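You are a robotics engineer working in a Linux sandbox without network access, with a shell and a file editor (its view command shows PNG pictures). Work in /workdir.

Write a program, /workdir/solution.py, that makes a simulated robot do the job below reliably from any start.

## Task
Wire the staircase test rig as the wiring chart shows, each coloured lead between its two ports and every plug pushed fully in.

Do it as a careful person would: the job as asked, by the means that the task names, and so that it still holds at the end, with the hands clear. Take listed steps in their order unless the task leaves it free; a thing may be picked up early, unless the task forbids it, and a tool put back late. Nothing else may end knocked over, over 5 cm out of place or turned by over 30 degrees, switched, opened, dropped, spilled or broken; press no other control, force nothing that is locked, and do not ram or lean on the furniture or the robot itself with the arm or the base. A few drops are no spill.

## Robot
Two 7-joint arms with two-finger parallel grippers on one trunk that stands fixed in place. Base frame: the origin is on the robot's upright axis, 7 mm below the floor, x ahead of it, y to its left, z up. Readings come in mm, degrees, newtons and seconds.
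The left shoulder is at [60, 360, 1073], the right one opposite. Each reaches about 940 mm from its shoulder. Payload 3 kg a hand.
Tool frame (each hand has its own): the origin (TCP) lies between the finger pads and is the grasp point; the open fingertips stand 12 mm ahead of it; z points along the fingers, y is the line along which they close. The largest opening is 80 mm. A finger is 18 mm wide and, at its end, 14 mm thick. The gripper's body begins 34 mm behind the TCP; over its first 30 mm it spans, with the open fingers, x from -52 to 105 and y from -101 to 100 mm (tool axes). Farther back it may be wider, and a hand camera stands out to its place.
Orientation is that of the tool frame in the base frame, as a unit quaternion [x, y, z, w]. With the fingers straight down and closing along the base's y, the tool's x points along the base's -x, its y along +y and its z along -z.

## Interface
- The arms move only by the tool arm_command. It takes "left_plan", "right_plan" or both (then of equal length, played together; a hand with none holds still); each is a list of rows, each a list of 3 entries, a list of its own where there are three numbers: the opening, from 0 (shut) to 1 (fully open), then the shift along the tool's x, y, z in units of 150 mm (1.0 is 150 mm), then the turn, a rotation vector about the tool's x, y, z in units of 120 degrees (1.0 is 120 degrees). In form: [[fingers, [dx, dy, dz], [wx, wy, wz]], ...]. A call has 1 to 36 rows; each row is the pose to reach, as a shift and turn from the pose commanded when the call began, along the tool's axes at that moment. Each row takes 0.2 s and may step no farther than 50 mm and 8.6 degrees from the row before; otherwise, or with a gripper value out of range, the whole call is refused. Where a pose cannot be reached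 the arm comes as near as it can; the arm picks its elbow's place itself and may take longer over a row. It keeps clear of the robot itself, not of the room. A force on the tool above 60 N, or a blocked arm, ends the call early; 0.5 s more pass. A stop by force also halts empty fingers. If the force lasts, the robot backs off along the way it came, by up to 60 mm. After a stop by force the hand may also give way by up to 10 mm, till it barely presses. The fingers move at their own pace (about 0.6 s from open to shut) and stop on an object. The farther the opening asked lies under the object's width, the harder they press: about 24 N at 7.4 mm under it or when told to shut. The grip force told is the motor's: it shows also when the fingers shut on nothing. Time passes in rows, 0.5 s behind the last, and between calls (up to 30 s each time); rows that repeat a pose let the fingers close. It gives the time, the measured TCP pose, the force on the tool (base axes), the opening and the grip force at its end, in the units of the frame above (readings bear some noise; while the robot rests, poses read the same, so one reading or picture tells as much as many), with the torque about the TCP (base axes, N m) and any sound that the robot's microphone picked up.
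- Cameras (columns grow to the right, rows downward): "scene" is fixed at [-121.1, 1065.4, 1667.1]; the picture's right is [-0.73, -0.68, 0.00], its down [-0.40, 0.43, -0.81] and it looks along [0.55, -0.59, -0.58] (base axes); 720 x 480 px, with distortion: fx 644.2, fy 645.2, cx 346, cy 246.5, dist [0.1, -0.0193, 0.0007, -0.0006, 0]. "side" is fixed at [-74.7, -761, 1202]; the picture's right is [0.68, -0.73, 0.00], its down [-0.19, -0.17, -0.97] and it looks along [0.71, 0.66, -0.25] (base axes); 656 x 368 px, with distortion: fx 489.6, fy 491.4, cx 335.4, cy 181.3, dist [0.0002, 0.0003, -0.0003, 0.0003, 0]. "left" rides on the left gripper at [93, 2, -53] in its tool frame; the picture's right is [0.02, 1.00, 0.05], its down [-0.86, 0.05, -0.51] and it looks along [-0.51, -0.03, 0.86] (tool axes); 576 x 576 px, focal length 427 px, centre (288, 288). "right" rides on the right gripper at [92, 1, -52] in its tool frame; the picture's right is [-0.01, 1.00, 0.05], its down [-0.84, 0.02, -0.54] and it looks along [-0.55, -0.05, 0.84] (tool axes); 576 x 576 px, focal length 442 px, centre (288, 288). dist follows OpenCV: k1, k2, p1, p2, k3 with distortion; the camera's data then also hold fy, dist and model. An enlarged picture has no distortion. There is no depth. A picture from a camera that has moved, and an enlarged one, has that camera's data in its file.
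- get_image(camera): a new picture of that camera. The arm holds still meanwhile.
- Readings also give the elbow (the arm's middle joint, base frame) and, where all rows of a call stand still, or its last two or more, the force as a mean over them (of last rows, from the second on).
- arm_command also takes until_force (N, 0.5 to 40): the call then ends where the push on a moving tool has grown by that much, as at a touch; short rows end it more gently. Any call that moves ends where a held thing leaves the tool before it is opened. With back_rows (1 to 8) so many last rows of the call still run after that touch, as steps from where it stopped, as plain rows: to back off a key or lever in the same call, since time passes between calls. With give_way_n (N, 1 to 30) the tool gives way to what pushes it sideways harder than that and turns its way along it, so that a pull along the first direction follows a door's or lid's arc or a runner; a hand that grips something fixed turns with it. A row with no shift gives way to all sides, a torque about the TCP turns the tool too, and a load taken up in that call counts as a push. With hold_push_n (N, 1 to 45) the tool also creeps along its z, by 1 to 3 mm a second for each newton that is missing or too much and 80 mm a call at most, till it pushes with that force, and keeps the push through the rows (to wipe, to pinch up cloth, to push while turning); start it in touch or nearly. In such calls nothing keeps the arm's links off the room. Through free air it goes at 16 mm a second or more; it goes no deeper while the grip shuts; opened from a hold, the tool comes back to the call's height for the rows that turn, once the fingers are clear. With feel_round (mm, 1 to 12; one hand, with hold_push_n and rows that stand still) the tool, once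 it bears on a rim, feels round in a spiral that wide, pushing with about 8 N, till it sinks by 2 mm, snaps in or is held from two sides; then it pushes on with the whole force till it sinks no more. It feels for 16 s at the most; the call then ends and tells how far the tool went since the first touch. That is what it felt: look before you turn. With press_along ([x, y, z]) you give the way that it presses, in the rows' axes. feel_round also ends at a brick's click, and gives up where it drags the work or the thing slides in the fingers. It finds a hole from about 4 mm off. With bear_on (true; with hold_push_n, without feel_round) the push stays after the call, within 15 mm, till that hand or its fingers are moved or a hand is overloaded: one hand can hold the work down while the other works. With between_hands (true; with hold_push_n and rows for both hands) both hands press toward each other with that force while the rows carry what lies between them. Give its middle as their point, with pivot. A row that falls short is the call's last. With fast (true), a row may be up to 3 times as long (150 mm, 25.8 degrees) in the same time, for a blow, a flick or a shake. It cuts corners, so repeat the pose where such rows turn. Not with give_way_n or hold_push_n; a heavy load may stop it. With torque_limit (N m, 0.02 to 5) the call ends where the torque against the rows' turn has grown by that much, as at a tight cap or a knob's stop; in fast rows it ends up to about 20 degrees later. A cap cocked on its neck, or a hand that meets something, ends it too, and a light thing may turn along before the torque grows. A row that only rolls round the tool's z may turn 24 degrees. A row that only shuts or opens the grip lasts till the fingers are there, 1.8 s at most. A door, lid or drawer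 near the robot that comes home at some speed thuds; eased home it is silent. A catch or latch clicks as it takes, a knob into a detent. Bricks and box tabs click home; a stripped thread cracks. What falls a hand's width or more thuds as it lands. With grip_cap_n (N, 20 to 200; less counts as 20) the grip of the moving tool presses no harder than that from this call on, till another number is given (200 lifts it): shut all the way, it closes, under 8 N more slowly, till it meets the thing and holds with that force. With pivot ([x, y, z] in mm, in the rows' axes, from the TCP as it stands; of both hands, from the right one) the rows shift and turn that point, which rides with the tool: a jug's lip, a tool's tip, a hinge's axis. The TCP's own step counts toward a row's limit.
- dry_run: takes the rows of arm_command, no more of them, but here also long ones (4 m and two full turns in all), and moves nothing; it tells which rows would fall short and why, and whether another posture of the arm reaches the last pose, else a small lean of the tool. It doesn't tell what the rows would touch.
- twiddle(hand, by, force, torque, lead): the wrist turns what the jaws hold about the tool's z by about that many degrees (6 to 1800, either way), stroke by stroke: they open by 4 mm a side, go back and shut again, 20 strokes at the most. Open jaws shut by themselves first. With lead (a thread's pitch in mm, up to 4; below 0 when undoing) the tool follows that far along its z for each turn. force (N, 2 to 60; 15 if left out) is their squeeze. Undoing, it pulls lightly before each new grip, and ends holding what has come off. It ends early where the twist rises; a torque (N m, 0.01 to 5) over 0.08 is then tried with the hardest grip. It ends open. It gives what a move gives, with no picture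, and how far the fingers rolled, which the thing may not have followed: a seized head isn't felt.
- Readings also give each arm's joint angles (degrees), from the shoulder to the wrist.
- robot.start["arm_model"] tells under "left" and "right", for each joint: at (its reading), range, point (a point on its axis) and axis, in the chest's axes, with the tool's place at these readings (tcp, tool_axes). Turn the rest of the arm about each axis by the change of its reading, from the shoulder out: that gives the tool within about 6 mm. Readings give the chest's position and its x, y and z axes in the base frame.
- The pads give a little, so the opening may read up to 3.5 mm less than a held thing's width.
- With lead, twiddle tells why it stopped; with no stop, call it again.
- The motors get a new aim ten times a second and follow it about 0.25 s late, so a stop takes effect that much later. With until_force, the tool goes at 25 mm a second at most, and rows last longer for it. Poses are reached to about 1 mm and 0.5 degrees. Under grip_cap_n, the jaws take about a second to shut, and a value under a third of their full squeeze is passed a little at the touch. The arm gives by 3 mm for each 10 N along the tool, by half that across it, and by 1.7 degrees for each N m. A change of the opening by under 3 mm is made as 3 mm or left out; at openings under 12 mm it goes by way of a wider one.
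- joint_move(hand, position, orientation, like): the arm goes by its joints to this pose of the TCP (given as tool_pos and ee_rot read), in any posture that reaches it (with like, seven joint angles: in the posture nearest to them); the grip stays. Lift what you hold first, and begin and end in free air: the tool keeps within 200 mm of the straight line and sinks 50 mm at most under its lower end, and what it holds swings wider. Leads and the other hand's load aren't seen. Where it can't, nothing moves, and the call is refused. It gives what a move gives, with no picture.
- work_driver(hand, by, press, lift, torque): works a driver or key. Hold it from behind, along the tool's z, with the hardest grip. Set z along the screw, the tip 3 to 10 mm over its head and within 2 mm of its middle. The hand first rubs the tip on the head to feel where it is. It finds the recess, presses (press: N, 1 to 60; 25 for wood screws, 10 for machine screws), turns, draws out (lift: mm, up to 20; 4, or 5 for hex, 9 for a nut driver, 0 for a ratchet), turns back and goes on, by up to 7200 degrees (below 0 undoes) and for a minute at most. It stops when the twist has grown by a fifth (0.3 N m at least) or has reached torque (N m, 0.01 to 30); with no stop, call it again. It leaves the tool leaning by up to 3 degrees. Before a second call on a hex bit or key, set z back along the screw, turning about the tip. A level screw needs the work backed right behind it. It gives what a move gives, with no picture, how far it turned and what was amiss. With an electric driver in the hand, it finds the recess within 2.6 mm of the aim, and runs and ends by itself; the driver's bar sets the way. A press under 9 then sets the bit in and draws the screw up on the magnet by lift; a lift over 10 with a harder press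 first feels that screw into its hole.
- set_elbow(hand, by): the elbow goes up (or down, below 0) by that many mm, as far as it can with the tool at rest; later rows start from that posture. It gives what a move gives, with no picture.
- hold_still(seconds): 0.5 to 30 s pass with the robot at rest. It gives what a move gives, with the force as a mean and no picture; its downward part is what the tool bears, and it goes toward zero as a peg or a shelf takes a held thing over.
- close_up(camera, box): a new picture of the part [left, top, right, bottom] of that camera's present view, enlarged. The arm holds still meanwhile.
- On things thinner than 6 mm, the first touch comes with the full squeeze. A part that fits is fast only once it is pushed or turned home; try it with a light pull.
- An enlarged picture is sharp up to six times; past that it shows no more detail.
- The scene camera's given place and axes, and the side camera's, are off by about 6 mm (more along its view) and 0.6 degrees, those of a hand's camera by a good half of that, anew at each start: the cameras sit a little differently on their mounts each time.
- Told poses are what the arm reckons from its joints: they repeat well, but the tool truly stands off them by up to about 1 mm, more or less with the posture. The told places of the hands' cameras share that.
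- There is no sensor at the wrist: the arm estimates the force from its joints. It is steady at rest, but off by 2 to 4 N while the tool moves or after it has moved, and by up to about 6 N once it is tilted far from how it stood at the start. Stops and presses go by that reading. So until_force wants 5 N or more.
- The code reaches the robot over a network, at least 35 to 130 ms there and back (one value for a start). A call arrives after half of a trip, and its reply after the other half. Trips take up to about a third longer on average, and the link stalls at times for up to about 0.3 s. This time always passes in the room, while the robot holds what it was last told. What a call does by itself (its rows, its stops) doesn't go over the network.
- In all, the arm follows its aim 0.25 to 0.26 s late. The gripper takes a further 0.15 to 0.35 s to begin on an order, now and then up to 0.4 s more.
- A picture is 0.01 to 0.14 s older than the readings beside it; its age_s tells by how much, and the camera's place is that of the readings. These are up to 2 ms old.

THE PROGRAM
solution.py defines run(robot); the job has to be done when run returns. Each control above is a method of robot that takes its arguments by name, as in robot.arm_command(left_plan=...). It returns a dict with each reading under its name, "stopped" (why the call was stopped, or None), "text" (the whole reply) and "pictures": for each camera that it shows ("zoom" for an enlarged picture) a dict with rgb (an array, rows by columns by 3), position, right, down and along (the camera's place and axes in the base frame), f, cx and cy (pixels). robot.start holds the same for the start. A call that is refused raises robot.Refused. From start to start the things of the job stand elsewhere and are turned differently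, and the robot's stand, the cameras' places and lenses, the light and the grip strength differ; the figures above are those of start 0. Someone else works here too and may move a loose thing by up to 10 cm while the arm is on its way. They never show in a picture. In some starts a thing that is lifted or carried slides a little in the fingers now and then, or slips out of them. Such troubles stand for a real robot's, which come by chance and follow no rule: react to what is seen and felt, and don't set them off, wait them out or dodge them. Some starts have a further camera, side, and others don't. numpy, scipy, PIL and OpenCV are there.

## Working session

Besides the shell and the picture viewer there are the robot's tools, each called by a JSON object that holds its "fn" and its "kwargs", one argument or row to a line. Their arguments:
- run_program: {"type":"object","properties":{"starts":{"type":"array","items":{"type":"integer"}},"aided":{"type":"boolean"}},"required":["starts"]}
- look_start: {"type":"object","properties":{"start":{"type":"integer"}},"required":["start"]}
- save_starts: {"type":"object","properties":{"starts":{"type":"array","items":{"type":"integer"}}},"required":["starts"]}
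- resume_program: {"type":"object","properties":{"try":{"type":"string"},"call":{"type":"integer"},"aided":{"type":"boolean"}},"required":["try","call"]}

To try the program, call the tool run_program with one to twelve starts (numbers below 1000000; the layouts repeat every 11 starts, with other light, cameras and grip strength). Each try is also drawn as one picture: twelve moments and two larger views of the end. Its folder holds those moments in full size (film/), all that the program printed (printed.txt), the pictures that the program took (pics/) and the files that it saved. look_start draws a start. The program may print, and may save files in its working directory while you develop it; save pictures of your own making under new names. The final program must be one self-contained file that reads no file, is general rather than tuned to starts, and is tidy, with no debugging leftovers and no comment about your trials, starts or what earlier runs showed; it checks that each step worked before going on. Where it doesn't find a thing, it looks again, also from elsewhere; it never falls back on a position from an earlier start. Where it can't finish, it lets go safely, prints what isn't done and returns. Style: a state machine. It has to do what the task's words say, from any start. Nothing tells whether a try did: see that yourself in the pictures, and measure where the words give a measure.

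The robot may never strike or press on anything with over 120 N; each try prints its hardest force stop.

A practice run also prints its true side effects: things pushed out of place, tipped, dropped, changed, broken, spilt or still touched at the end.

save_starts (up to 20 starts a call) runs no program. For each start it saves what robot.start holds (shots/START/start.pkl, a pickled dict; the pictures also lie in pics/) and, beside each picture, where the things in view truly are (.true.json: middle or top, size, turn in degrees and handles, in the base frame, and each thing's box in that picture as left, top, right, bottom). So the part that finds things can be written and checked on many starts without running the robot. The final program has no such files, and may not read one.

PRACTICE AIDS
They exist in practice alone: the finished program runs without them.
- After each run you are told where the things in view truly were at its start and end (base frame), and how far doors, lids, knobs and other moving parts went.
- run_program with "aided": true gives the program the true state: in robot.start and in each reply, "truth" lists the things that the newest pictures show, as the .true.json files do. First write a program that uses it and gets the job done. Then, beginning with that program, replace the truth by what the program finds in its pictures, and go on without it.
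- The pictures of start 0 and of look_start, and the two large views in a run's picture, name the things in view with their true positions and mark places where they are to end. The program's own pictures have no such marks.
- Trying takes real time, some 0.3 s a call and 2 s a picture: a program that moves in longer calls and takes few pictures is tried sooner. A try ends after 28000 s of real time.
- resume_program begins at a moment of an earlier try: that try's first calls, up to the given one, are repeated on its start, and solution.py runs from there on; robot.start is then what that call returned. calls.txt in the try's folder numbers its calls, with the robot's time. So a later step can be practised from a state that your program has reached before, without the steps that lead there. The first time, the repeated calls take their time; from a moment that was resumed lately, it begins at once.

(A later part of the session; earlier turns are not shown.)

```bash
cd /workdir && dev/build.sh final && wc -l solution.py && cat src/10_base.py src/20_rig.py
```

```text
1722 solution.py
1722 solution.py
"""Wires the staircase test rig as its chart shows.

The hand cameras find the rig, read the chart and map the leads on the bench. Each plug is then taken,
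sighted by the other hand, felt into its port and pushed home; a lead that lies badly is first drawn
into the open. The states are the methods of WiringMachine.
"""

import contextlib
import itertools

import cv2
import numpy as np
from scipy import ndimage, optimize
from scipy.spatial.transform import Rotation

SIDE = {"left": 1, "right": -1}
OTHER = {"left": "right", "right": "left"}
UP = np.array([0.0, 0.0, 1.0])

# The robot (mm, degrees).
SHOULDER, PARKED = np.array([60.0, 360.0, 1073.0]), np.array([450.0, 470.0, 1050.0])
FULL_OPENING, EMPTY_GRIP = 80.0, 0.35
FINGER_TIP, FINGER_HALF_WIDTH, FINGER_THICKNESS = 12.0, 9.0, 14.0
WRIST_BACK, WRIST_ASIDE, WRIST_REACH = 207.0, 88.0, 695.0
TWIST_MIDDLE, TWIST_REACH = -45.0, 150.0
ELBOW_UP = (-20.0, 0.0, 140.0, 0.0, 60.0)

# The rig at scale 1. Its frame: origin amid the ports, x into the face, y to the left, z up.
PORT_Y = np.array([191.0, 153.0, 115.0, 63.7, 25.7, -25.7, -63.7, -101.7, -153.0, -191.0])
PORT_HEIGHT = 29.0
DISC_RADIUS = 7.3
RING_RADII = (2.3, 2.9)
RIG_DEPTH, RIG_HALF_LENGTH = 88.0, 223.0
RIG_HEIGHT, ROCKER_HEIGHT, BRACKET_HEIGHT = 70.0, 88.0, 8.0
BENCH_GUESS = 740.0

# How far the chart's stand reaches in front of its row of dots, and beyond the row's ends.
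CHART_FRONT, CHART_SIDE = 115.0, 55.0

# A lead at scale 1. A plug's frame: origin where the pin leaves the body, x along the pin.
PIN, BODY, BOOT = 15.0, 29.4, 10.5
HALF_BODY, BODY_ROUNDING, BOOT_RADII, CORD_RADIUS = 6.0, 2.4, (4.2, 2.6), 1.8
CORD_LENGTH = 330.0

# What a pixel or a cell of the bench map shows: a lead's colour (its index) or one of the rest.
COLOURS = ("brown", "black", "yellow", "red", "blue")
BROWN, BLACK, YELLOW, RED, BLUE, FREE, BLOCKED, UNSEEN = range(8)


class Trouble(Exception):
    """A step did not work out."""


def heading(yaw, pitch=0.0):
    yaw, pitch = np.radians([yaw, pitch])
    return np.array([np.cos(yaw) * np.cos(pitch), np.sin(yaw) * np.cos(pitch), np.sin(pitch)])


def yaw_of(vector):
    return float(np.degrees(np.arctan2(vector[1], vector[0])))


def wrap(angle):
    return (angle + 180.0) % 360.0 - 180.0


def apart(a, b):
    """The distance seen from above."""
    return float(np.hypot(a[0] - b[0], a[1] - b[1]))


def box(*ranges):
    """The corners of a box, or the points of a grid."""
    return np.array(list(itertools.product(*ranges)), float)


def disc_kernel(radius):
    size = 2 * int(round(radius)) + 1
    return cv2.getStructuringElement(cv2.MORPH_ELLIPSE, (size, size))


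def grown(mask, radius):
    return cv2.dilate(mask.astype(np.uint8), disc_kernel(radius)) > 0


def distance_to(mask):
    return cv2.distanceTransform((~mask).astype(np.uint8), cv2.DIST_L2, 5)


class Frame:
    """A place and three axes (the columns of a matrix) in the base frame."""

    def __init__(self, origin, axes):
        self.origin = np.array(origin, float)
        self.axes = np.array(axes, float)

    @staticmethod
    def pointing(origin, yaw, pitch=0.0):
        return Frame(origin, Rotation.from_euler("ZY", [yaw, -pitch], degrees=True).as_matrix())

    @property
    def bearing(self):
        return yaw_of(self.axes[:, 0])

    def to_base(self, local):
        return self.origin + np.asarray(local, float) @ self.axes.T

    def to_local(self, points):
        return (np.asarray(points, float) - self.origin) @ self.axes


class Pose(Frame):
    """A tool pose: fingers down, camera behind, facing `yaw`, the fingertips swung ahead by `tilt`."""

    def __init__(self, origin, yaw, tilt=0.0, roll=0.0):
        turn = Rotation.from_euler("ZXY", [yaw, roll, 180.0 - tilt], degrees=True)
        super().__init__(origin, turn.as_matrix())
        self.yaw, self.tilt, self.roll = yaw, tilt, roll

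    @property
    def angles(self):
        return np.array([self.yaw, self.tilt, self.roll])

    def shifted(self, by):
        return Pose(self.origin + by, *self.angles)

    def at_height(self, z):
        return self.shifted((z - self.origin[2]) * UP)

    def towards(self, goal, step, turn=8.0):
        """Evenly spaced poses up to the goal."""
        shift, swing = goal.origin - self.origin, goal.angles - self.angles
        count = int(np.ceil(max(np.linalg.norm(shift) / step, np.linalg.norm(swing) / turn)))
        return [Pose(self.origin + shift * k / count, *(self.angles + swing * k / count))
                for k in range(1, count + 1)]


class Picture(Frame):
    """A hand camera's picture; `mount` corrects the told place (mm) and axes (degrees)."""

    def __init__(self, data, mount):
        told = np.column_stack([data["right"], data["down"], data["along"]])
        super().__init__(data["position"] + told @ mount[:3],
                         told @ Rotation.from_rotvec(mount[3:], degrees=True).as_matrix())
        self.data, self.rgb, self.f = data, data["rgb"], data["f"]
        self.centre = np.array([data["cx"], data["cy"]]) - 0.5

    def project(self, points):
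        local = self.to_local(points)
        return self.centre + self.f * local[..., :2] / np.maximum(local[..., 2:], 1.0)

    def rays(self, pixels):
        return (np.asarray(pixels, float) - self.centre) / self.f @ self.axes[:, :2].T + self.axes[:, 2]

    def on_plane(self, pixels, point, normal=UP):
        rays = self.rays(pixels)
        return self.origin + rays * ((point - self.origin) @ normal / (rays @ normal))[..., None]

    def resample(self, image, points, outside=0):
        """The image's values at a grid of points in space."""
        pixels = np.clip(self.project(points), -1e4, 1e4).astype(np.float32)
        return cv2.remap(image, pixels, None, cv2.INTER_LINEAR, borderValue=outside)

    def covering(self, *solids):
        """A mask of the pixels that convex solids, given by their corners, cover."""
        mask = np.zeros(self.rgb.shape[:2], np.uint8)
        for corners in solids:
            ahead = self.to_local(corners)[:, 2] > 10
            if not ahead.all():
                corners = np.concatenate([np.linspace(a, b, 30) for a, b in itertools.combinations(corners, 2)])
                corners = corners[self.to_local(corners)[:, 2] > 10]
            if len(corners):
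                cv2.fillConvexPoly(mask, cv2.convexHull(self.project(corners).round().astype(np.int32)), 1)
        return mask > 0

    def grey(self):
        return self.rgb.astype(np.float32).mean(axis=2)


class Arm:
    """One arm with its gripper and camera, and the rig's place as this arm finds it."""

    def __init__(self, robot, name, readings):
        self.robot, self.name, self.readings = robot, name, readings
        self.side = SIDE[name]
        self.shoulder = SHOULDER * [1, self.side, 1]
        self.parked = Pose(PARKED * [1, self.side, 1], 0.0)
        self.rig, self.mount = None, np.zeros(6)
        self.asked_opening = FULL_OPENING
        self.last_yaw = 0.0
        self.port_offset = 0.0
        self.heard_snap = False
        self.first_picture, self.first_pose = robot.start["pictures"][name], self.pose

    def call(self, control, **arguments):
        reply = getattr(self.robot, control)(**arguments)
        self.readings.update(reply)
        self.heard_snap |= "snap" in str(reply.get("heard"))
        return reply

    @property
    def opening(self):
        return self.readings[self.name + "_opening"]

    @property
    def holds_plug(self):
        return self.asked_opening == 0 and self.opening > 1.5 * HALF_BODY

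    @property
    def force(self):
        return np.array(self.readings[self.name + "_wrist_force"])

    @property
    def is_twisted(self):
        """Straight moves can roll the upper arm and the forearm round, towards the ends of their ranges."""
        _, _, upper_arm, _, forearm, _, _ = self.readings[self.name + "_joint angles"]
        return abs(upper_arm) > 70 or abs(forearm) > 100

    @property
    def pose(self):
        yaw, roll, pitch = Rotation.from_quat(self.readings[self.name + "_ee_rot"]).as_euler("ZXY", degrees=True)
        yaw = self.last_yaw + wrap(yaw - self.last_yaw)
        return Pose(self.readings[self.name + "_tool_pos"], yaw, wrap(180.0 - pitch), roll)

    def unwound(self, origin, yaw):
        """The same yaw, counted from the middle of the last joint's range."""
        middle = yaw_of(origin - self.shoulder) + self.side * TWIST_MIDDLE
        return middle + wrap(yaw - middle)

    def reaches(self, pose):
        x, y, z = pose.to_local(self.shoulder)
        twist = self.side * (pose.yaw - yaw_of(pose.origin - self.shoulder))
        return (np.hypot(np.hypot(x, y) - WRIST_ASIDE, z + WRIST_BACK) < WRIST_REACH
                and abs(twist - TWIST_MIDDLE) < TWIST_REACH)

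    def is_at(self, pose):
        turn = Rotation.from_matrix(self.pose.axes.T @ pose.axes).magnitude()
        return np.linalg.norm(self.pose.origin - pose.origin) < 5 and np.degrees(turn) < 3

    def rows(self, poses):
        here = self.pose
        return [[self.asked_opening / FULL_OPENING, (here.to_local(pose.origin) / 150.0).tolist(),
                 (Rotation.from_matrix(here.axes.T @ pose.axes).as_rotvec(degrees=True) / 120.0).tolist()]
                for pose in poses]

    def path(self, goals, step, turn):
        poses = [self.pose]
        for goal in goals:
            poses += poses[-1].towards(goal, step, turn)
        return poses[1:] or poses

    def move(self, *goals, step=40.0, turn=7.0, **options):
        """Goes through the poses in straight lines. Gives why it was stopped, or None."""
        poses = self.path(goals, step, turn)
        for first in range(0, len(poses), 36):
            part = poses[first:first + 36]
            reply = self.call("arm_command", **{self.name + "_plan": self.rows(part)}, **options)
            here = self.pose
            self.last_yaw = min(part, key=lambda pose: abs(wrap(pose.yaw - here.yaw))).yaw
            if reply["stopped"]:
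                return reply["stopped"]
        return None

    def untwist(self):
        """Goes by the joints to the parking place, with the elbow up."""
        swing = yaw_of(self.parked.origin - self.shoulder)
        orientation = Rotation.from_matrix(self.parked.axes).as_quat()
        self.last_yaw = self.parked.yaw
        with contextlib.suppress(self.robot.Refused):
            self.call("joint_move", hand=self.name, position=self.parked.origin.tolist(),
                      orientation=orientation.tolist(), like=[swing, *ELBOW_UP, swing])

    def can_follow(self, *goals):
        reply = self.robot.dry_run(**{self.name + "_plan": self.rows(self.path(goals, 150.0, 30.0)[:36])})
        return "fall short" not in reply["text"]

    def set_fingers(self, opening):
        self.asked_opening = opening
        self.move(self.pose)
        return self.opening

    def view_from(self, pose):
        """The camera's geometry with the tool at that pose."""
        data = dict(self.first_picture)
        data["position"] = pose.to_base(self.first_pose.to_local(data["position"]))
        for axis in ("right", "down", "along"):
            data[axis] = pose.axes @ self.first_pose.axes.T @ data[axis]
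        return Picture(data, self.mount)

    def viewpoint(self, eye, target, below=0.0):
        """The pose whose camera, at `eye`, has the target `below` degrees under the picture's middle."""
        upright = self.view_from(Pose(np.zeros(3), 0.0))
        lean = np.degrees(np.arctan2(upright.axes[0, 2], -upright.axes[2, 2]))
        sight = np.asarray(target, float) - eye
        pose = Pose(eye, yaw_of(sight), np.degrees(np.arctan2(np.hypot(*sight[:2]), -sight[2])) - lean - below)
        return pose.shifted(eye - self.view_from(pose).origin)

    def look(self):
        return Picture(self.call("get_image", camera=self.name)["pictures"][self.name], self.mount)

    def look_closer(self, point, radius):
        """An enlarged picture of what lies within `radius` of a point."""
        view = self.view_from(self.pose)
        size = view.rgb.shape[0]
        half = int(np.clip(view.f * radius / view.to_local(point)[2], size / 12, size / 2))
        col, row = np.clip(view.project(point), half, size - half).astype(int).tolist()
        reply = self.call("close_up", camera=self.name, box=[col - half, row - half, col + half, row + half])
        return Picture(reply["pictures"]["zoom"], self.mount)

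    def fingers(self, margin):
        """Convex solids round the fingers as they stand."""
        inner, wide = self.opening / 2 - margin, FINGER_HALF_WIDTH + margin
        outer = self.opening / 2 + FINGER_THICKNESS + margin
        tip = box((-wide, wide), (inner, outer), (-10, FINGER_TIP + margin))
        root = np.vstack([box((-wide, wide), (inner, outer), [-5]),
                          box((-wide - 2, wide + 2), (inner, outer + 13), (-20, -45))])
        return [self.pose.to_base(solid * [1, side, 1]) for solid in (tip, root) for side in (1, -1)]


class Rig(Frame):
    """The test rig's port face."""

    def __init__(self, origin, yaw, scale):
        super().__init__(origin, Frame.pointing(origin, yaw).axes)
        self.yaw, self.scale = yaw, scale
        self.inward, self.leftward = self.axes[:, 0], self.axes[:, 1]
        self.ports = self.origin + np.outer(PORT_Y * scale, self.leftward)
        self.bench = self.origin[2] - PORT_HEIGHT * scale
        self.depth, self.half_length = RIG_DEPTH * scale, RIG_HALF_LENGTH * scale

    def spot(self, x, y, height=0.0):
        """A point by its place in the rig's frame and its height over the bench."""
        return self.to_base([x, y, self.bench + height - self.origin[2]])

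    def solid(self, margin):
        ends = (-self.half_length - margin, self.half_length + margin)
        case = box((-margin, self.depth + margin), ends, (0, RIG_HEIGHT * self.scale + margin))
        controls = box((20, self.depth - 20), (-self.half_length + 30, self.half_length - 40), [ROCKER_HEIGHT])
        return np.array([self.spot(*corner) for corner in np.vstack([case, controls])])

    def distance(self, points):
        """How far points lie outside the rig's outline, seen from above; below 0 inside."""
        local = self.to_local(points)
        x, y = np.abs(local[..., 0] - self.depth / 2) - self.depth / 2, np.abs(local[..., 1]) - self.half_length
        return np.hypot(np.maximum(x, 0), np.maximum(y, 0)) + np.minimum(np.maximum(x, y), 0)

    def faces(self, points):
        """Whether points lie before the ports, where the cords of seated plugs hang."""
        local = self.to_local(points)
        return (local[..., 0] < 0) & (np.abs(local[..., 1]) < self.half_length + 20)

    def seat(self, port):
        """The frame of a plug that is fully in that port."""
        return Frame(self.ports[port], self.axes)


def peak_offset(before, at, after):
    return 0.5 * (before - after) / min(before - 2 * at + after, -1e-9)


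def find_discs(picture, rig, middle, half_size, per_mm, least, upper_part=False):
    """Pixels of the dark port discs that show on a patch of the rig's face, the best first."""
    across, down = (np.arange(-half, half, 1 / per_mm) for half in half_size)
    grid = middle + across[None, :, None] * rig.leftward - down[:, None, None] * UP
    grey = picture.grey()
    face = picture.resample(grey, grid, float(np.median(grey)))
    reach = int(1.4 * DISC_RADIUS * per_mm)
    radius = np.hypot(*np.mgrid[-reach:reach + 1, -reach:reach + 1]) / (per_mm * rig.scale)
    pattern = (radius > DISC_RADIUS) + 0.7 * ((radius > RING_RADII[0]) & (radius < RING_RADII[1]))
    pattern = cv2.GaussianBlur(pattern.astype(np.float32), (0, 0), 0.4 * per_mm)
    if upper_part:
        pattern = pattern[:reach + int(1.5 * per_mm)]
    match = cv2.matchTemplate(face, pattern, cv2.TM_CCOEFF_NORMED)
    depth = cv2.matchTemplate(face, pattern, cv2.TM_CCOEFF) / (pattern.var() * pattern.size)
    match[depth < 10] = 0
    peaks = (match == ndimage.maximum_filter(match, 2 * reach)) & (match > least)
    found = []
    for row, col in sorted(np.argwhere(peaks[1:-1, 1:-1]) + 1, key=lambda at: -match[tuple(at)])[:40]:
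        y = across[col + reach] + peak_offset(*match[row, col - 1:col + 2]) / per_mm
        z = down[row + reach] + peak_offset(*match[row - 1:row + 2, col]) / per_mm
        found.append(picture.project(middle + y * rig.leftward - z * UP))
    return np.reshape(found, (-1, 2))


def find_rig(picture, target):
    """The rig, roughly, from the spacing of its ports in a picture aimed at `target`; or None."""
    facing = Rig(target, yaw_of(target - picture.origin), 1.0)
    spots = picture.on_plane(find_discs(picture, facing, target, (330, 130), 1.5, 0.6), target)
    best, best_score = None, 6.0
    for a, b in itertools.permutations(spots, 2):
        length, yaw = np.linalg.norm(a - b), yaw_of(a - b) - 90.0
        if length < 180 or abs(wrap(yaw)) > 50:
            continue
        for i, j in itertools.combinations(range(len(PORT_Y)), 2):
            scale = length / (PORT_Y[i] - PORT_Y[j])
            if 0.8 < scale < 1.25:
                ports = a + np.outer(PORT_Y - PORT_Y[i], (a - b) * scale / length)
                miss = np.linalg.norm(ports[:, None] - spots, axis=2).min(axis=1)
                score = np.clip(1 - (miss / 4.0) ** 2, 0, 1).sum()
                if score > best_score:
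                    best, best_score = Rig((ports[0] + ports[-1]) / 2, wrap(yaw), scale), score
    return best


def sight_ports(picture, rig):
    """The ports that show in a picture: their numbers and pixels."""
    pixels = find_discs(picture, rig, rig.origin, (240, 65), 3.0, 0.8)
    if not len(pixels):
        return np.zeros(0, int), pixels
    offsets = picture.on_plane(pixels, rig.origin, rig.inward)[:, None] - rig.ports
    numbers = np.linalg.norm(offsets, axis=2).argmin(axis=1)
    offsets = offsets[np.arange(len(pixels)), numbers]
    rim = picture.f * 1.5 * DISC_RADIUS / picture.to_local(rig.ports[numbers])[:, 2:]
    good = np.linalg.norm(offsets - np.median(offsets, axis=0), axis=1) < 9
    good &= np.all((pixels > rim) & (pixels < picture.rgb.shape[0] - rim), axis=1)
    return numbers[good], pixels[good]


def add_sighting(sightings, picture, rig):
    """One view leaves the rig's size and distance open, so the second one tries several that fit the first."""
    guesses = [rig]
    if len(sightings) == 1:
        eye = np.array(sightings[0][0]["position"])
        guesses += [Rig(eye + k * (rig.origin - eye), rig.yaw, k * rig.scale) for k in (0.97, 1.03, 0.94, 1.06)]
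    numbers, pixels = max((sight_ports(picture, guess) for guess in guesses), key=lambda seen: len(seen[0]))
    sightings.append((picture.data, numbers, pixels))


def adjust(rig, sightings):
    """Fits the rig and the camera's seat on its mount to all sightings. Also gives the error left (mm)."""
    def errors(values):
        ports = Rig(values[:3], *values[3:5]).ports
        parts = []
        for data, numbers, pixels in sightings:
            picture = Picture(data, values[5:])
            mm_per_pixel = picture.to_local(ports[numbers])[:, 2:] / picture.f
            parts.append(((picture.project(ports[numbers]) - pixels) * mm_per_pixel).ravel())
        return np.concatenate(parts)

    def weighted(values):
        return np.r_[errors(values) / 0.5, (values[4] - 1) / 0.03, values[5:8] / 4.0, values[8:] / 0.4]

    fit = optimize.least_squares(weighted, np.r_[rig.origin, rig.yaw, rig.scale, np.zeros(6)],
                                 loss="soft_l1", f_scale=2.0, x_scale="jac").x
    return Rig(fit[:3], *fit[3:5]), fit[5:], float(np.sqrt(np.mean(errors(fit) ** 2)))
```

```bash
cd /workdir && sed -n 1,420p src/50_machine.py
```

```text
OPENING_HEIGHT, SAFE_HEIGHT, FREE_HEIGHT = 58.0, 130.0, 240.0
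HOVER_DEPTH, HOVER_RISES = -45.0, (25.0, 10.0)
ARM_STIFFNESS = 4.0
HARDEST_PUSH, ROLLING_PUSH, PUSH_AFTER_SNAP, HARDEST_PULL = 53.0, 38.0, 14.0, 50.0
SEATED_GAP, LOOSE_GAP = 1.3, 2.0
ENTRY_RISES = (0.0, 0.8, -0.6)
SEARCH_OFFSETS = np.array([(0, 0), (2, 0), (-2, 0), (0, 1.7), (0, -1.7), (3, 1.5), (-3, 1.5), (3, -1.5), (-3, -1.5)])
MOST_TROUBLES, MOST_TRIES, MOST_PUSHES = 25, 24, 7

# Views for the left arm, mirrored for the right: the camera's place in the rig's frame, and what it aims at.
# The two head-on views of the ports come first: they fix the distance that a slanted view needs to tell them apart.
CALIBRATION_VIEWS = (((-300, 60, 200), 20, 0), ((-100, 110, 170), 110, 5), ((-170, 280, 130), 110, 0),
                     ((-170, -70, 130), 70, 0), ((-185, 10, 55), 10, 22), ((-185, 130, 55), 130, 22))
BENCH_VIEWS = {"front": ((-220, 90, 360), (-80, 90)), "side": ((-170, 400, 420), (20, 400)),
               "back": ((-100, 380, 400), (210, 380)), "end": ((-170, 620, 420), (40, 620))}


class WiringMachine:
    """The job as a state machine: each state is a method that returns the next one."""

    def __init__(self, robot):
        self.robot = robot
        readings = dict(robot.start)
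        self.arms = {name: Arm(robot, name, readings) for name in SIDE}
        self.arm = self.arms["left"]
        self.rig = self.wiring = self.map = self.planner = None
        self.seated = set()
        self.due_views, self.spare_views = [], []
        self.job = self.hold = self.port = self.sight_offset = None
        self.troubles = self.attempts = self.snags = 0
        self.was_sent_on = False
        self.tries, self.dips = [0] * len(COLOURS), [0] * len(COLOURS)
        self.pushes, self.gaps = [0] * len(PORT_Y), np.zeros(len(PORT_Y))

    def run(self):
        state = self.locate_rig
        while state:
            try:
                state = state()
            except (Trouble, self.robot.Refused) as trouble:
                print(f"{state.__name__}: {trouble}")
                state = self.after_trouble(state)

    def after_trouble(self, state):
        self.troubles += 1
        if state == self.finish:
            return self.report
        if self.troubles > (MOST_TROUBLES if self.wiring else 2):
            return self.finish
        if self.arm.holds_plug and state in (self.carry, self.aim, self.insert):
            self.snags += 1
            return self.carry if self.snags < 2 else self.set_down
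        return self.recover if self.wiring else self.locate_rig

    # What the states share.

    @property
    def other_arm(self):
        return self.arms[OTHER[self.arm.name]]

    def colour_of(self, port):
        return next(colour for colour, ports in self.wiring.items() if port in ports)

    def open_ports(self, colour):
        return [port for port in self.wiring[colour] if port not in self.seated]

    def anchor(self, colour):
        """This lead's seated plug, or None."""
        return next((self.rig.seat(port) for port in self.wiring[colour] if port in self.seated), None)

    def port_for(self, colour, plug):
        return min(self.open_ports(colour), key=lambda port: np.linalg.norm(self.rig.ports[port] - plug.origin))

    def before_chart(self, pose):
        return pose.shifted(-max(self.rig.to_local(pose.origin)[0], 0) * self.rig.inward)

    def travel(self, arm, goal):
        """Moves an empty hand above the work, and keeps it in front of the chart."""
        ends, between = [arm.pose, goal], []
        if self.rig:
            ends = [pose.at_height(max(pose.origin[2], self.rig.bench + SAFE_HEIGHT)) for pose in ends]
            if np.linalg.norm(goal.origin - arm.pose.origin) > 60:
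                between = [self.before_chart(pose) for pose in ends]
        arm.move(ends[0], *between, ends[1], goal)
        if np.linalg.norm(arm.pose.origin - goal.origin) > 60:
            raise Trouble(f"the {arm.name} hand did not get where it was sent")

    def park(self, arm):
        try:
            if not arm.is_at(arm.parked):
                self.travel(arm, arm.parked)
        except Trouble:
            if arm.readings["stopped"] or not arm.is_twisted:
                raise
        if arm.is_twisted:
            arm.untwist()

    def work_with(self, arm):
        self.arm = arm
        self.park(self.other_arm)
        if arm.is_twisted:
            self.park(arm)

    def look_from(self, arm, eye, target):
        self.work_with(arm)
        arm.asked_opening = FULL_OPENING
        self.travel(arm, arm.viewpoint(eye, target))
        return arm.look()

    def creep(self, *goals, force=8.0):
        """Moves slowly where nothing should be in the way, and backs off from what is."""
        arm = self.arm
        way = [arm.pose, *arm.path(goals, 10.0, 7.0)]
        if arm.move(*goals, step=10.0, until_force=force):
            reached = np.argmin([np.linalg.norm(pose.origin - arm.pose.origin) for pose in way])
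            arm.move(*way[reached::-1][1:4], step=10.0)
            raise Trouble("the hand met something, or lost what it held")

    def twist_free(self, turn):
        """Turns the open hand to and fro, so that a cord which hangs on the upper edge of a pad slides off."""
        arm, here = self.arm, self.arm.pose
        for yaw in (here.yaw + turn, here.yaw - turn):
            way = here.towards(Pose(here.origin, yaw), 10.0, 6.0)
            arm.move(*itertools.takewhile(lambda pose: self.planner.fits(arm, pose), way), until_force=12.0)
            arm.move(here, until_force=20.0)

    def draw_to(self, *goals):
        """Moves the empty hand slowly, and frees it from a cord that holds it back."""
        arm = self.arm
        for turn in (60, 100, 140, 170):
            with contextlib.suppress(Trouble):
                return self.creep(*goals, force=12.0)
            self.twist_free(turn)
        raise Trouble(f"a cord holds the {arm.name} hand")

    def rise(self, height):
        if self.arm.pose.origin[2] < self.rig.bench + height - 5:
            self.draw_to(self.arm.pose.at_height(self.rig.bench + height))

    def withdraw(self):
        self.rise(OPENING_HEIGHT)
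        self.arm.set_fingers(FULL_OPENING)
        self.rise(SAFE_HEIGHT)

    def let_go(self, play, lower=True):
        """Lowers what the hand holds till it rests, opens the fingers by `play` and lifts the hand clear.

        On the way up the fingers shut once more, to feel that nothing has stayed between them.
        """
        arm = self.arm
        if arm.asked_opening == 0:
            if lower and arm.opening > EMPTY_GRIP:
                lowest = arm.rig.bench + touch_height(arm.pose.tilt)
                arm.move(arm.pose.at_height(lowest), step=4.0, until_force=6.0)
            arm.set_fingers(max(arm.opening + play, 15.0))
            self.rise(OPENING_HEIGHT)
            for turn in (50, 90, 130):
                if arm.set_fingers(0.0) < EMPTY_GRIP:
                    break
                arm.set_fingers(50.0)
                self.twist_free(turn)
        self.withdraw()

    def stand_back(self):
        if self.planner:
            self.let_go(9.0, lower=self.arm.holds_plug)
            self.rise(FREE_HEIGHT)
        self.park(self.other_arm)
        if self.planner:
            self.draw_to(self.before_chart(self.arm.pose), self.arm.parked)
        self.park(self.arm)

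    def at_port(self, depth, aside=0.0, above=0.0):
        """The tool pose that has the held plug's pin that deep in its port."""
        rig = self.arm.rig
        return self.hold.pose_for(rig.seat(self.port).to_base([depth - PIN * rig.scale, aside, above]), rig.yaw)

    def depth(self):
        return (self.arm.pose.origin - self.at_port(0.0).origin) @ self.rig.inward

    def free_depth(self):
        """How deep the held plug can go before the fingers come close to the rig's face, or the hand to its top."""
        ahead, _, above = self.rig.axes.T @ (self.arm.rig.ports[self.port] - self.at_port(PIN).origin)
        return PIN + min(ahead - 15.0, -2 * (above + 2.0), 0.0)

    def is_stuck_before(self, depth):
        """Whether the held plug has stopped short without a snap, and may be tried again."""
        may_retry = self.arm.holds_plug and self.pushes[self.port] < MOST_PUSHES
        return may_retry and not self.arm.heard_snap and self.depth() < depth

    def watch_port(self):
        """An enlarged picture of the port, from the side, by the other hand."""
        watcher = self.other_arm
        seat = watcher.rig.seat(self.port)
        target = seat.to_base([-50, 0, 5])
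        place = watcher.viewpoint(seat.to_base([-120, watcher.side * 350, 90]), target, 15)
        if not watcher.is_at(place):
            watcher.asked_opening = FULL_OPENING
            self.travel(watcher, place)
        return watcher.look_closer(target, 75.0)

    def gap_at(self, picture, port, turn_axis):
        """Measures how far the plug in a port stands off the rig's face."""
        seat = self.arm.rig.seat(port)
        disc = picture.covering(seat.to_base(box((-1, 2), (-9, 9), (-9, 9))))
        plug, share, _ = fit_plug(picture, likeness_to(picture, self.colour_of(port), seat), disc,
                                  Frame(seat.to_base([-6, 0, 0]), seat.axes), self.rig.scale, turn_axis,
                                  [(8, 2, 1.0, 0, 1, [0]), (1.2, 1.0, 0.2, 0, 1, [0, -15, 30])])
        if share < 0.3:
            self.seated.discard(port)
            raise Trouble("a plug is not in its port")
        self.gaps[port] = -seat.to_local(plug.origin)[0]
        return self.gaps[port]

    def survey_anew(self, due=("front", "side")):
        self.due_views = [(self.arm, name) for name in due]
        self.spare_views = [view for view in itertools.product((self.arm, self.other_arm), BENCH_VIEWS)
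                            if view not in self.due_views]
        return self.survey

    # Getting to know the place.

    def locate_rig(self):
        for x, (name, y) in itertools.product((740, 640), (("left", -20), ("right", -200), ("left", 200))):
            arm, target = self.arms[name], np.array([x, y, BENCH_GUESS + PORT_HEIGHT])
            self.rig = find_rig(self.look_from(arm, target + [-340, arm.side * 40, 230], target), target)
            if self.rig:
                return self.calibrate
        raise Trouble("the rig is not to be seen")

    def calibrate(self):
        """Each arm views the ports from several sides, which gives their places and its camera's true seat."""
        rig, fits = self.rig, []
        for arm in (self.arm, self.other_arm):
            self.work_with(arm)
            mirror, mount, sightings = np.array([1, arm.side, 1]), np.zeros(6), []
            for eye, aim, below in CALIBRATION_VIEWS:
                eye = rig.to_base(eye * mirror) - 15.0 * self.troubles * rig.inward
                arm.move(arm.viewpoint(eye, rig.to_base([0, aim, 0] * mirror), below))
                add_sighting(sightings, Picture(arm.look().data, mount), rig)
                if any(len(ports) < 3 for _, ports, _ in sightings[:4]):
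                    raise Trouble("too few ports show")
                rig, mount, error = adjust(rig, sightings)
                if error > 1.0 or np.linalg.norm(mount[:3]) > 22:
                    raise Trouble("the views of the ports don't agree")
            fits.append((arm, rig, mount))
        if np.linalg.norm(fits[0][1].ports - rig.ports, axis=1).max() > 9:
            raise Trouble("the two hands don't agree on where the ports are")
        for arm, rig, mount in fits:
            self.rig, arm.rig, arm.mount = rig, rig, mount
        return self.read_chart

    def read_chart(self):
        """Two views of the chart that agree give the wiring, and where the chart stands."""
        views = []
        for back, y in itertools.product((-260, -340), (130, -50, 40)):
            eye = self.rig.spot(back, self.arm.side * y, 340)
            picture = self.look_from(self.arm, eye, self.rig.spot(330, 0, 200))
            reading = read_wiring(picture, self.rig)
            if not reading:
                continue
            for earlier, (wiring, ends) in views:
                if wiring == reading[0]:
                    chart_row = [triangulate((earlier, picture), pair) for pair in zip(ends, reading[1])]
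                    self.wiring, self.map = wiring, BenchMap(self.rig, chart_row)
                    self.planner = Planner(self.map, list(self.arms.values()))
                    self.due_views = list(itertools.product((self.arm, self.other_arm), ("back", "front", "side")))
                    return self.survey
            views.append((picture, reading))
        raise Trouble("the chart can't be read")

    # Finding the next thing to do.

    def survey(self):
        if len(self.seated) == len(PORT_Y):
            return self.inspect
        while self.due_views:
            arm, name = self.due_views.pop(0)
            (x, y, height), (aim_x, aim_y) = BENCH_VIEWS[name]
            eye, target = self.rig.spot(x, arm.side * y, height), self.rig.spot(aim_x, arm.side * aim_y)
            self.enter(self.look_from(arm, eye, target))
        return self.choose

    def enter(self, picture):
        self.map.update(picture, self.arm.fingers(3.0), self.seated)
        for colour, plugs in self.map.plugs.items():
            del plugs[len(self.open_ports(colour)):]

    def jobs_for(self, colour):
        """The best job first. A plug is taken as it lies, if it and its mate lie well; else the lead is first moved."""
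        planner, anchor = self.planner, self.anchor(colour)
        plugs = sorted(self.map.plugs[colour], key=lambda plug: self.rig.distance(plug.origin))
        if not plugs:
            return
        self.port = port = self.port_for(colour, plugs[0])
        takes = (planner.take(colour, plug, port, self.dips[colour]) for plug in plugs)
        shifts = (planner.shift(colour, plug, port, anchor) for plug in plugs)
        nudges = (planner.nudge(colour, plug, WAYS_TO_MOVE[:2]) for plug in plugs[::-1])
        slanted_nudges = (planner.nudge(colour, plug, WAYS_TO_MOVE[2:]) for plug in plugs[::-1])
        pulls = (planner.haul(colour, plug, anchor) if anchor else planner.tow(colour, port) for plug in plugs[:1])
        if anchor and self.rig.faces(plugs[0].origin) and self.map.is_entangled(colour, plugs[0]):
            remedies = takes, pulls, shifts, nudges
        elif anchor:
            remedies = takes, shifts, pulls, nudges
        elif self.is_handy(colour) or self.tries[colour] % 6 >= 4:
            remedies = takes, nudges, shifts, pulls
        else:
            remedies = pulls, takes, shifts, nudges
        yield from filter(None, itertools.chain(*remedies, slanted_nudges))

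    def cover_of(self, colour):
        loose = [other for other in self.wiring if other != colour and not self.anchor(other)]
        return self.map.lies_under(colour, loose)

    def is_handy(self, colour):
        end_covered, _ = self.cover_of(colour)
        have_room = (self.planner.has_room(plug, self.planner.arms) for plug in self.map.plugs[colour])
        return not end_covered and all(have_room)

    def turn_of(self, colour):
        """Begun leads come first, unless they drag another one along. Then, side by side, those on top and handy."""
        x, y, _ = np.transpose([self.rig.to_local(plug.origin) for plug in self.map.plugs[colour]])
        begun = bool(self.anchor(colour) or self.tries[colour])
        end_covered, middle_covered = self.cover_of(colour)
        return (self.tries[colour] // 8, begun and end_covered, not begun, min(y, key=abs) < 0, middle_covered,
                not self.is_handy(colour), min(x))

    def choose(self):
        lost = any(len(self.open_ports(colour)) == 1 and not plugs for colour, plugs in self.map.plugs.items())
        found = [colour for colour, plugs in self.map.plugs.items() if plugs and self.tries[colour] < MOST_TRIES]
        for colour in [] if lost and self.spare_views else sorted(found, key=self.turn_of):
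            self.job = next(self.jobs_for(colour), None)
            if self.job:
                return self.approach
        if not self.spare_views:
            self.planner.failed_grips.clear()
            raise Trouble("no loose plug is in view and within reach")
        self.due_views.append(self.spare_views.pop(0))
        return self.survey

    # Taking hold.

    def approach(self):
        """Goes above the grip, and plans anew by what shows from there. It won't be sent elsewhere twice running."""
        planned = self.job
        self.work_with(planned.arm)
        self.arm.asked_opening = FULL_OPENING
        self.planner.failed_grips.append(planned.pose)
        self.travel(self.arm, planned.pose.at_height(self.rig.bench + SAFE_HEIGHT))
        self.planner.failed_grips.pop()
        self.enter(self.arm.look())
        jobs = self.jobs_for(planned.colour)
        self.job = next((job for job in itertools.islice(jobs, None if self.was_sent_on else 1)
                         if job.arm is self.arm and apart(job.pose.origin, planned.pose.origin) < 50), None)
        if self.was_sent_on and not self.job:
            self.planner.failed_grips.append(planned.pose)
        self.was_sent_on = not self.job
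        self.tries[planned.colour] += 1
        return self.touch_down if self.job else self.survey_anew(())

    def touch_down(self):
        arm, job = self.arm, self.job
        self.planner.failed_grips.append(job.pose)
        arm.asked_opening = job.opening
        arm.move(job.pose.at_height(arm.pose.origin[2]), step=10.0)
        above = job.pose.at_height(self.rig.bench + ROCKER_HEIGHT)
        if not arm.can_follow(above, job.pose):
            raise Trouble("the grip is out of reach")
        self.creep(above, job.pose.shifted(6.0 * UP))
        arm.move(job.pose.shifted(-3.0 * UP), step=1.5, until_force=6.0)
        if arm.pose.origin[2] > job.pose.origin[2] + (5.0 if job.plug else 3.0):
            raise Trouble("a finger came down on something")
        return self.grip if job.width else self.nudge

    def nudge(self):
        pressing = self.arm.pose.shifted(-1.2 * UP)
        self.creep(pressing, pressing.shifted(self.job.route[-1].origin - self.job.pose.origin), force=25.0)
        self.arm.move(self.arm.pose.shifted(5.0 * UP))
        self.withdraw()
        return self.survey_anew(("side",))

    def grip(self):
        """Shuts the fingers. A plug has to be held by its flats: held by its edges, it may roll over with a jerk.

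        A plug that is to be laid down again stands out below the fingertips, so that it can be set on the bench.
        """
        arm, job = self.arm, self.job
        lift = 4.0 if job.route else 0.3 * self.dips[job.colour]
        arm.move(arm.pose.shifted((0.5 + lift if job.plug else 0.5) * UP))
        least = 0.8 * job.width if job.plug else EMPTY_GRIP
        most = job.width + (4.5 if job.route else 0.8)
        if not least < arm.set_fingers(0.0) / self.rig.scale < most:
            raise Trouble(f"the fingers closed to {arm.opening} mm")
        self.planner.failed_grips.pop()
        if job.route:
            return self.drag
        self.hold, self.snags = Hold.after_grip(arm.pose, job.plug), 0
        self.map.plugs[job.colour].remove(job.plug)
        return self.carry

    def drag(self):
        """The cord of a seated plug springs up when it is pressed down, so that one is let go from above."""
        is_tethered = self.anchor(self.job.colour) and not self.job.plug
        self.creep(*self.job.route, force=10.0)
        self.let_go(20.0, lower=not is_tethered)
        return self.recover if is_tethered else self.survey_anew()

    # Carrying.

    def carry_to(self, goal):
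        route = self.planner.carry_route(self.arm, self.hold, goal, self.snags > 0)
        if not route:
            raise Trouble("there is no clear way for the plug")
        self.creep(*route, force=10.0)
        if not self.arm.holds_plug:
            raise Trouble("the plug has slipped from the fingers")

    def carry(self):
        self.carry_to(self.at_port(HOVER_DEPTH))
        self.attempts = 0
```

```bash
cd /workdir && sed -n 420,760p src/50_machine.py
```

```text
        self.attempts = 0
        return self.aim

    def set_down(self):
        """Lays down a plug that sits badly in the fingers, for a new grip. Its cord may then lift its rear end."""
        arm, colour = self.arm, self.colour_of(self.port)
        self.dips[colour] = np.clip(self.hold.tilt - self.job.pose.tilt - 3, 6, 28)
        for _, laid in self.planner.places_for(colour, self.hold.plug_at(arm.pose), self.port, self.anchor(colour)):
            pose = self.hold.pose_for(laid.origin, arm.unwound(laid.origin, laid.bearing))
            pose = Pose(pose.origin, pose.yaw, np.clip(pose.tilt, -10, 25))
            if self.planner.fits(arm, pose):
                self.carry_to(pose)
                break
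        self.let_go(12.0)
        return self.survey_anew()

    # Plugging in.

    def aim(self):
        """The other hand's camera finds how the plug sits in the fingers, and where the port is."""
        arm, rig = self.arm, self.arm.rig
        self.attempts += 1
        if self.attempts > 4:
            return self.set_down
        views = []
        for rise in HOVER_RISES:
            self.creep(self.at_port(HOVER_DEPTH, above=rise))
            picture, expected = self.watch_port(), self.hold.plug_at(arm.pose)
            views += [picture, expected]
        watched = self.other_arm.rig
        discs = find_discs(picture, watched, watched.ports[self.port], (22, 16), 4.0, 0.6, upper_part=True)
        disc = discs[0] if len(discs) else picture.project(watched.ports[self.port])
        self.sight_offset = disc - picture.project(rig.ports[self.port])
        picture.centre += self.sight_offset
        views[0].centre += self.sight_offset
        near_finger = picture.covering(*arm.fingers(1.0)[arm.side > 0::2])
        plug, share, _ = fit_plug(picture, moving_likeness(self.colour_of(self.port), *views), near_finger,
                                  expected, rig.scale, rig.leftward,
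                                  [(15, 9, 1.0, 45, 3, [0]), (1.5, 1.5, 0.25, 4, 1, [0])], trust=0.002)
        if share < 0.35:
            return self.set_down
        hold, self.hold = self.hold, Hold(arm.pose, plug)
        is_firm = np.linalg.norm(self.hold.place) < BODY + 5
        if not (is_firm and 8 < self.hold.tilt < 31 and self.free_depth() > 8 and arm.reaches(self.at_port(PIN - 8))):
            return self.set_down
        return self.aim if abs(self.hold.tilt - hold.tilt) > 6 else self.insert

    def insert(self):
        """Feels the pin into the port with a light push, beginning where this arm last found one."""
        arm = self.arm
        rise = ENTRY_RISES[self.pushes[self.port] % len(ENTRY_RISES)]
        for aside, above in SEARCH_OFFSETS + [arm.port_offset, rise]:
            before = self.at_port(-4.0, aside, above)
            self.creep(before)
            arm.move(before.shifted(self.rig.inward))
            arm.heard_snap = False
            arm.move(self.at_port(9.0, aside, above), step=1.0, until_force=10.0)
            if self.depth() > 2.2:
                arm.port_offset = aside
                return self.push
        return self.aim

    def push(self):
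        """Pushes till the plug snaps home, and once more. Each step is what the arm gives under the missing force.

        A plug that sits too deep in the fingers for that is put in part way, and then taken anew.
        """
        arm, inward, free_depth = self.arm, self.arm.rig.inward, self.free_depth()
        self.seated.add(self.port)
        self.pushes[self.port] += 1
        for _ in range(10):
            missing = HARDEST_PUSH + arm.force @ inward
            if free_depth < PIN:
                missing = min(missing, (free_depth - self.depth()) * ARM_STIFFNESS)
            if missing < 4.0 or self.depth() > PIN + 3.0:
                break
            is_last = arm.heard_snap
            extra = min(missing, PUSH_AFTER_SNAP) if is_last else missing
            if arm.move(arm.pose.shifted(extra / ARM_STIFFNESS * inward), step=1.5) or is_last:
                break
        if self.is_stuck_before(min(free_depth - 2.5, PIN - 5.0)):
            return self.pull_out
        if free_depth == PIN and self.is_stuck_before(PIN + 1.0):
            return self.work_in
        arm.heard_snap &= free_depth == PIN
        return self.release

    def work_in(self):
        """Keeps pushing on a plug that binds just short of home, and rolls it to and fro about its pin."""
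        arm, inward = self.arm, self.arm.rig.inward
        for _ in range(5):
            depth, is_last = self.depth(), arm.heard_snap
            for roll in (10.0, -10.0, 0.0):
                here, pin = arm.pose, self.hold.plug_at(arm.pose).origin
                place = pin + Rotation.from_rotvec((roll - here.roll) * inward, degrees=True).apply(here.origin - pin)
                ahead = min((ROLLING_PUSH + arm.force @ inward) / ARM_STIFFNESS, PIN + 3.0 - self.depth())
                arm.move(Pose(place + ahead * inward, here.yaw, here.tilt, roll), step=1.5, turn=3.0, torque_limit=0.7)
            if is_last or self.depth() < depth + 0.5:
                break
        return self.pull_out if self.is_stuck_before(PIN - 2.5) else self.release

    def pull_out(self):
        """Draws a plug that has jammed part way in straight out again."""
        arm, inward = self.arm, self.arm.rig.inward
        for _ in range(8):
            missing = HARDEST_PULL - arm.force @ inward
            if missing < 4.0 or arm.move(arm.pose.shifted(-min(missing / ARM_STIFFNESS, 7.0) * inward), step=1.5):
                break
            if not arm.holds_plug:
                break
            if self.depth() < 0 and arm.force @ inward < 7.0:
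                self.seated.discard(self.port)
                self.attempts = 0
                self.creep(self.at_port(-12.0))
                return self.aim
        return self.release

    def release(self):
        arm, inward = self.arm, self.arm.rig.inward
        for _ in range(2):
            if abs(arm.force @ inward) > 6.0:
                arm.move(arm.pose.shifted(arm.force @ inward / ARM_STIFFNESS * inward), step=3.0)
        arm.set_fingers(22.0)
        self.withdraw()
        return self.check_seat

    def check_seat(self):
        """A plug that was not heard to snap home is looked at from the side, and pushed again."""
        if self.arm.heard_snap:
            self.gaps[self.port] = 0.0
        elif self.sight_offset is not None:
            picture = self.watch_port()
            picture.centre += self.sight_offset
            gap = self.gap_at(picture, self.port, self.rig.leftward)
            if self.pushes[self.port] < (MOST_PUSHES if gap > SEATED_GAP else 2):
                return self.take_again
        colour = self.colour_of(self.port)
        self.tries[colour] = self.dips[colour] = 0
        return self.survey_anew()

    def take_again(self):
        """Grips a plug that stands out of its port: just behind its body, so as to push on that, or by the body."""
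        arm, rig = self.arm, self.arm.rig
        plug = Frame(rig.seat(self.port).to_base([-self.gaps[self.port], 0, 0]), rig.axes)
        back, tilt = (BODY * rig.scale + 14.0, 10.0) if self.pushes[self.port] % 3 else (GRIP_BACK, 18.0)
        pose = Pose(plug.to_base([-back, 0, 6.0]), rig.yaw, tilt)
        self.hold, arm.heard_snap = Hold(pose, plug), False
        arm.asked_opening = 22.0
        self.travel(arm, pose.at_height(rig.bench + SAFE_HEIGHT))
        self.creep(pose)
        arm.set_fingers(0.0)
        return self.push

    # The end.

    def inspect(self):
        """Looks down on all the plugs once more."""
        for arm in (self.arm, self.other_arm):
            picture = self.look_from(arm, arm.rig.spot(-80, arm.side * 108, 235), arm.rig.spot(-20, arm.side * 108))
            for port in np.flatnonzero(arm.side * PORT_Y > 0).tolist():
                if self.gap_at(picture, port, UP) > LOOSE_GAP and self.pushes[port] < MOST_PUSHES + 2:
                    self.port, self.sight_offset = port, None
                    return self.take_again
        return self.finish

    def recover(self):
        self.stand_back()
        return self.survey_anew()

    def finish(self):
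        self.stand_back()
        return self.report

    def report(self):
        undone = [name for colour, name in enumerate(COLOURS)
                  if not self.wiring or self.open_ports(colour) or self.gaps[self.wiring[colour]].max() > LOOSE_GAP]
        print(f"Not done. Leads not fully plugged in: {', '.join(undone)}." if undone else "All leads are in.")


def run(robot):
    WiringMachine(robot).run()
```

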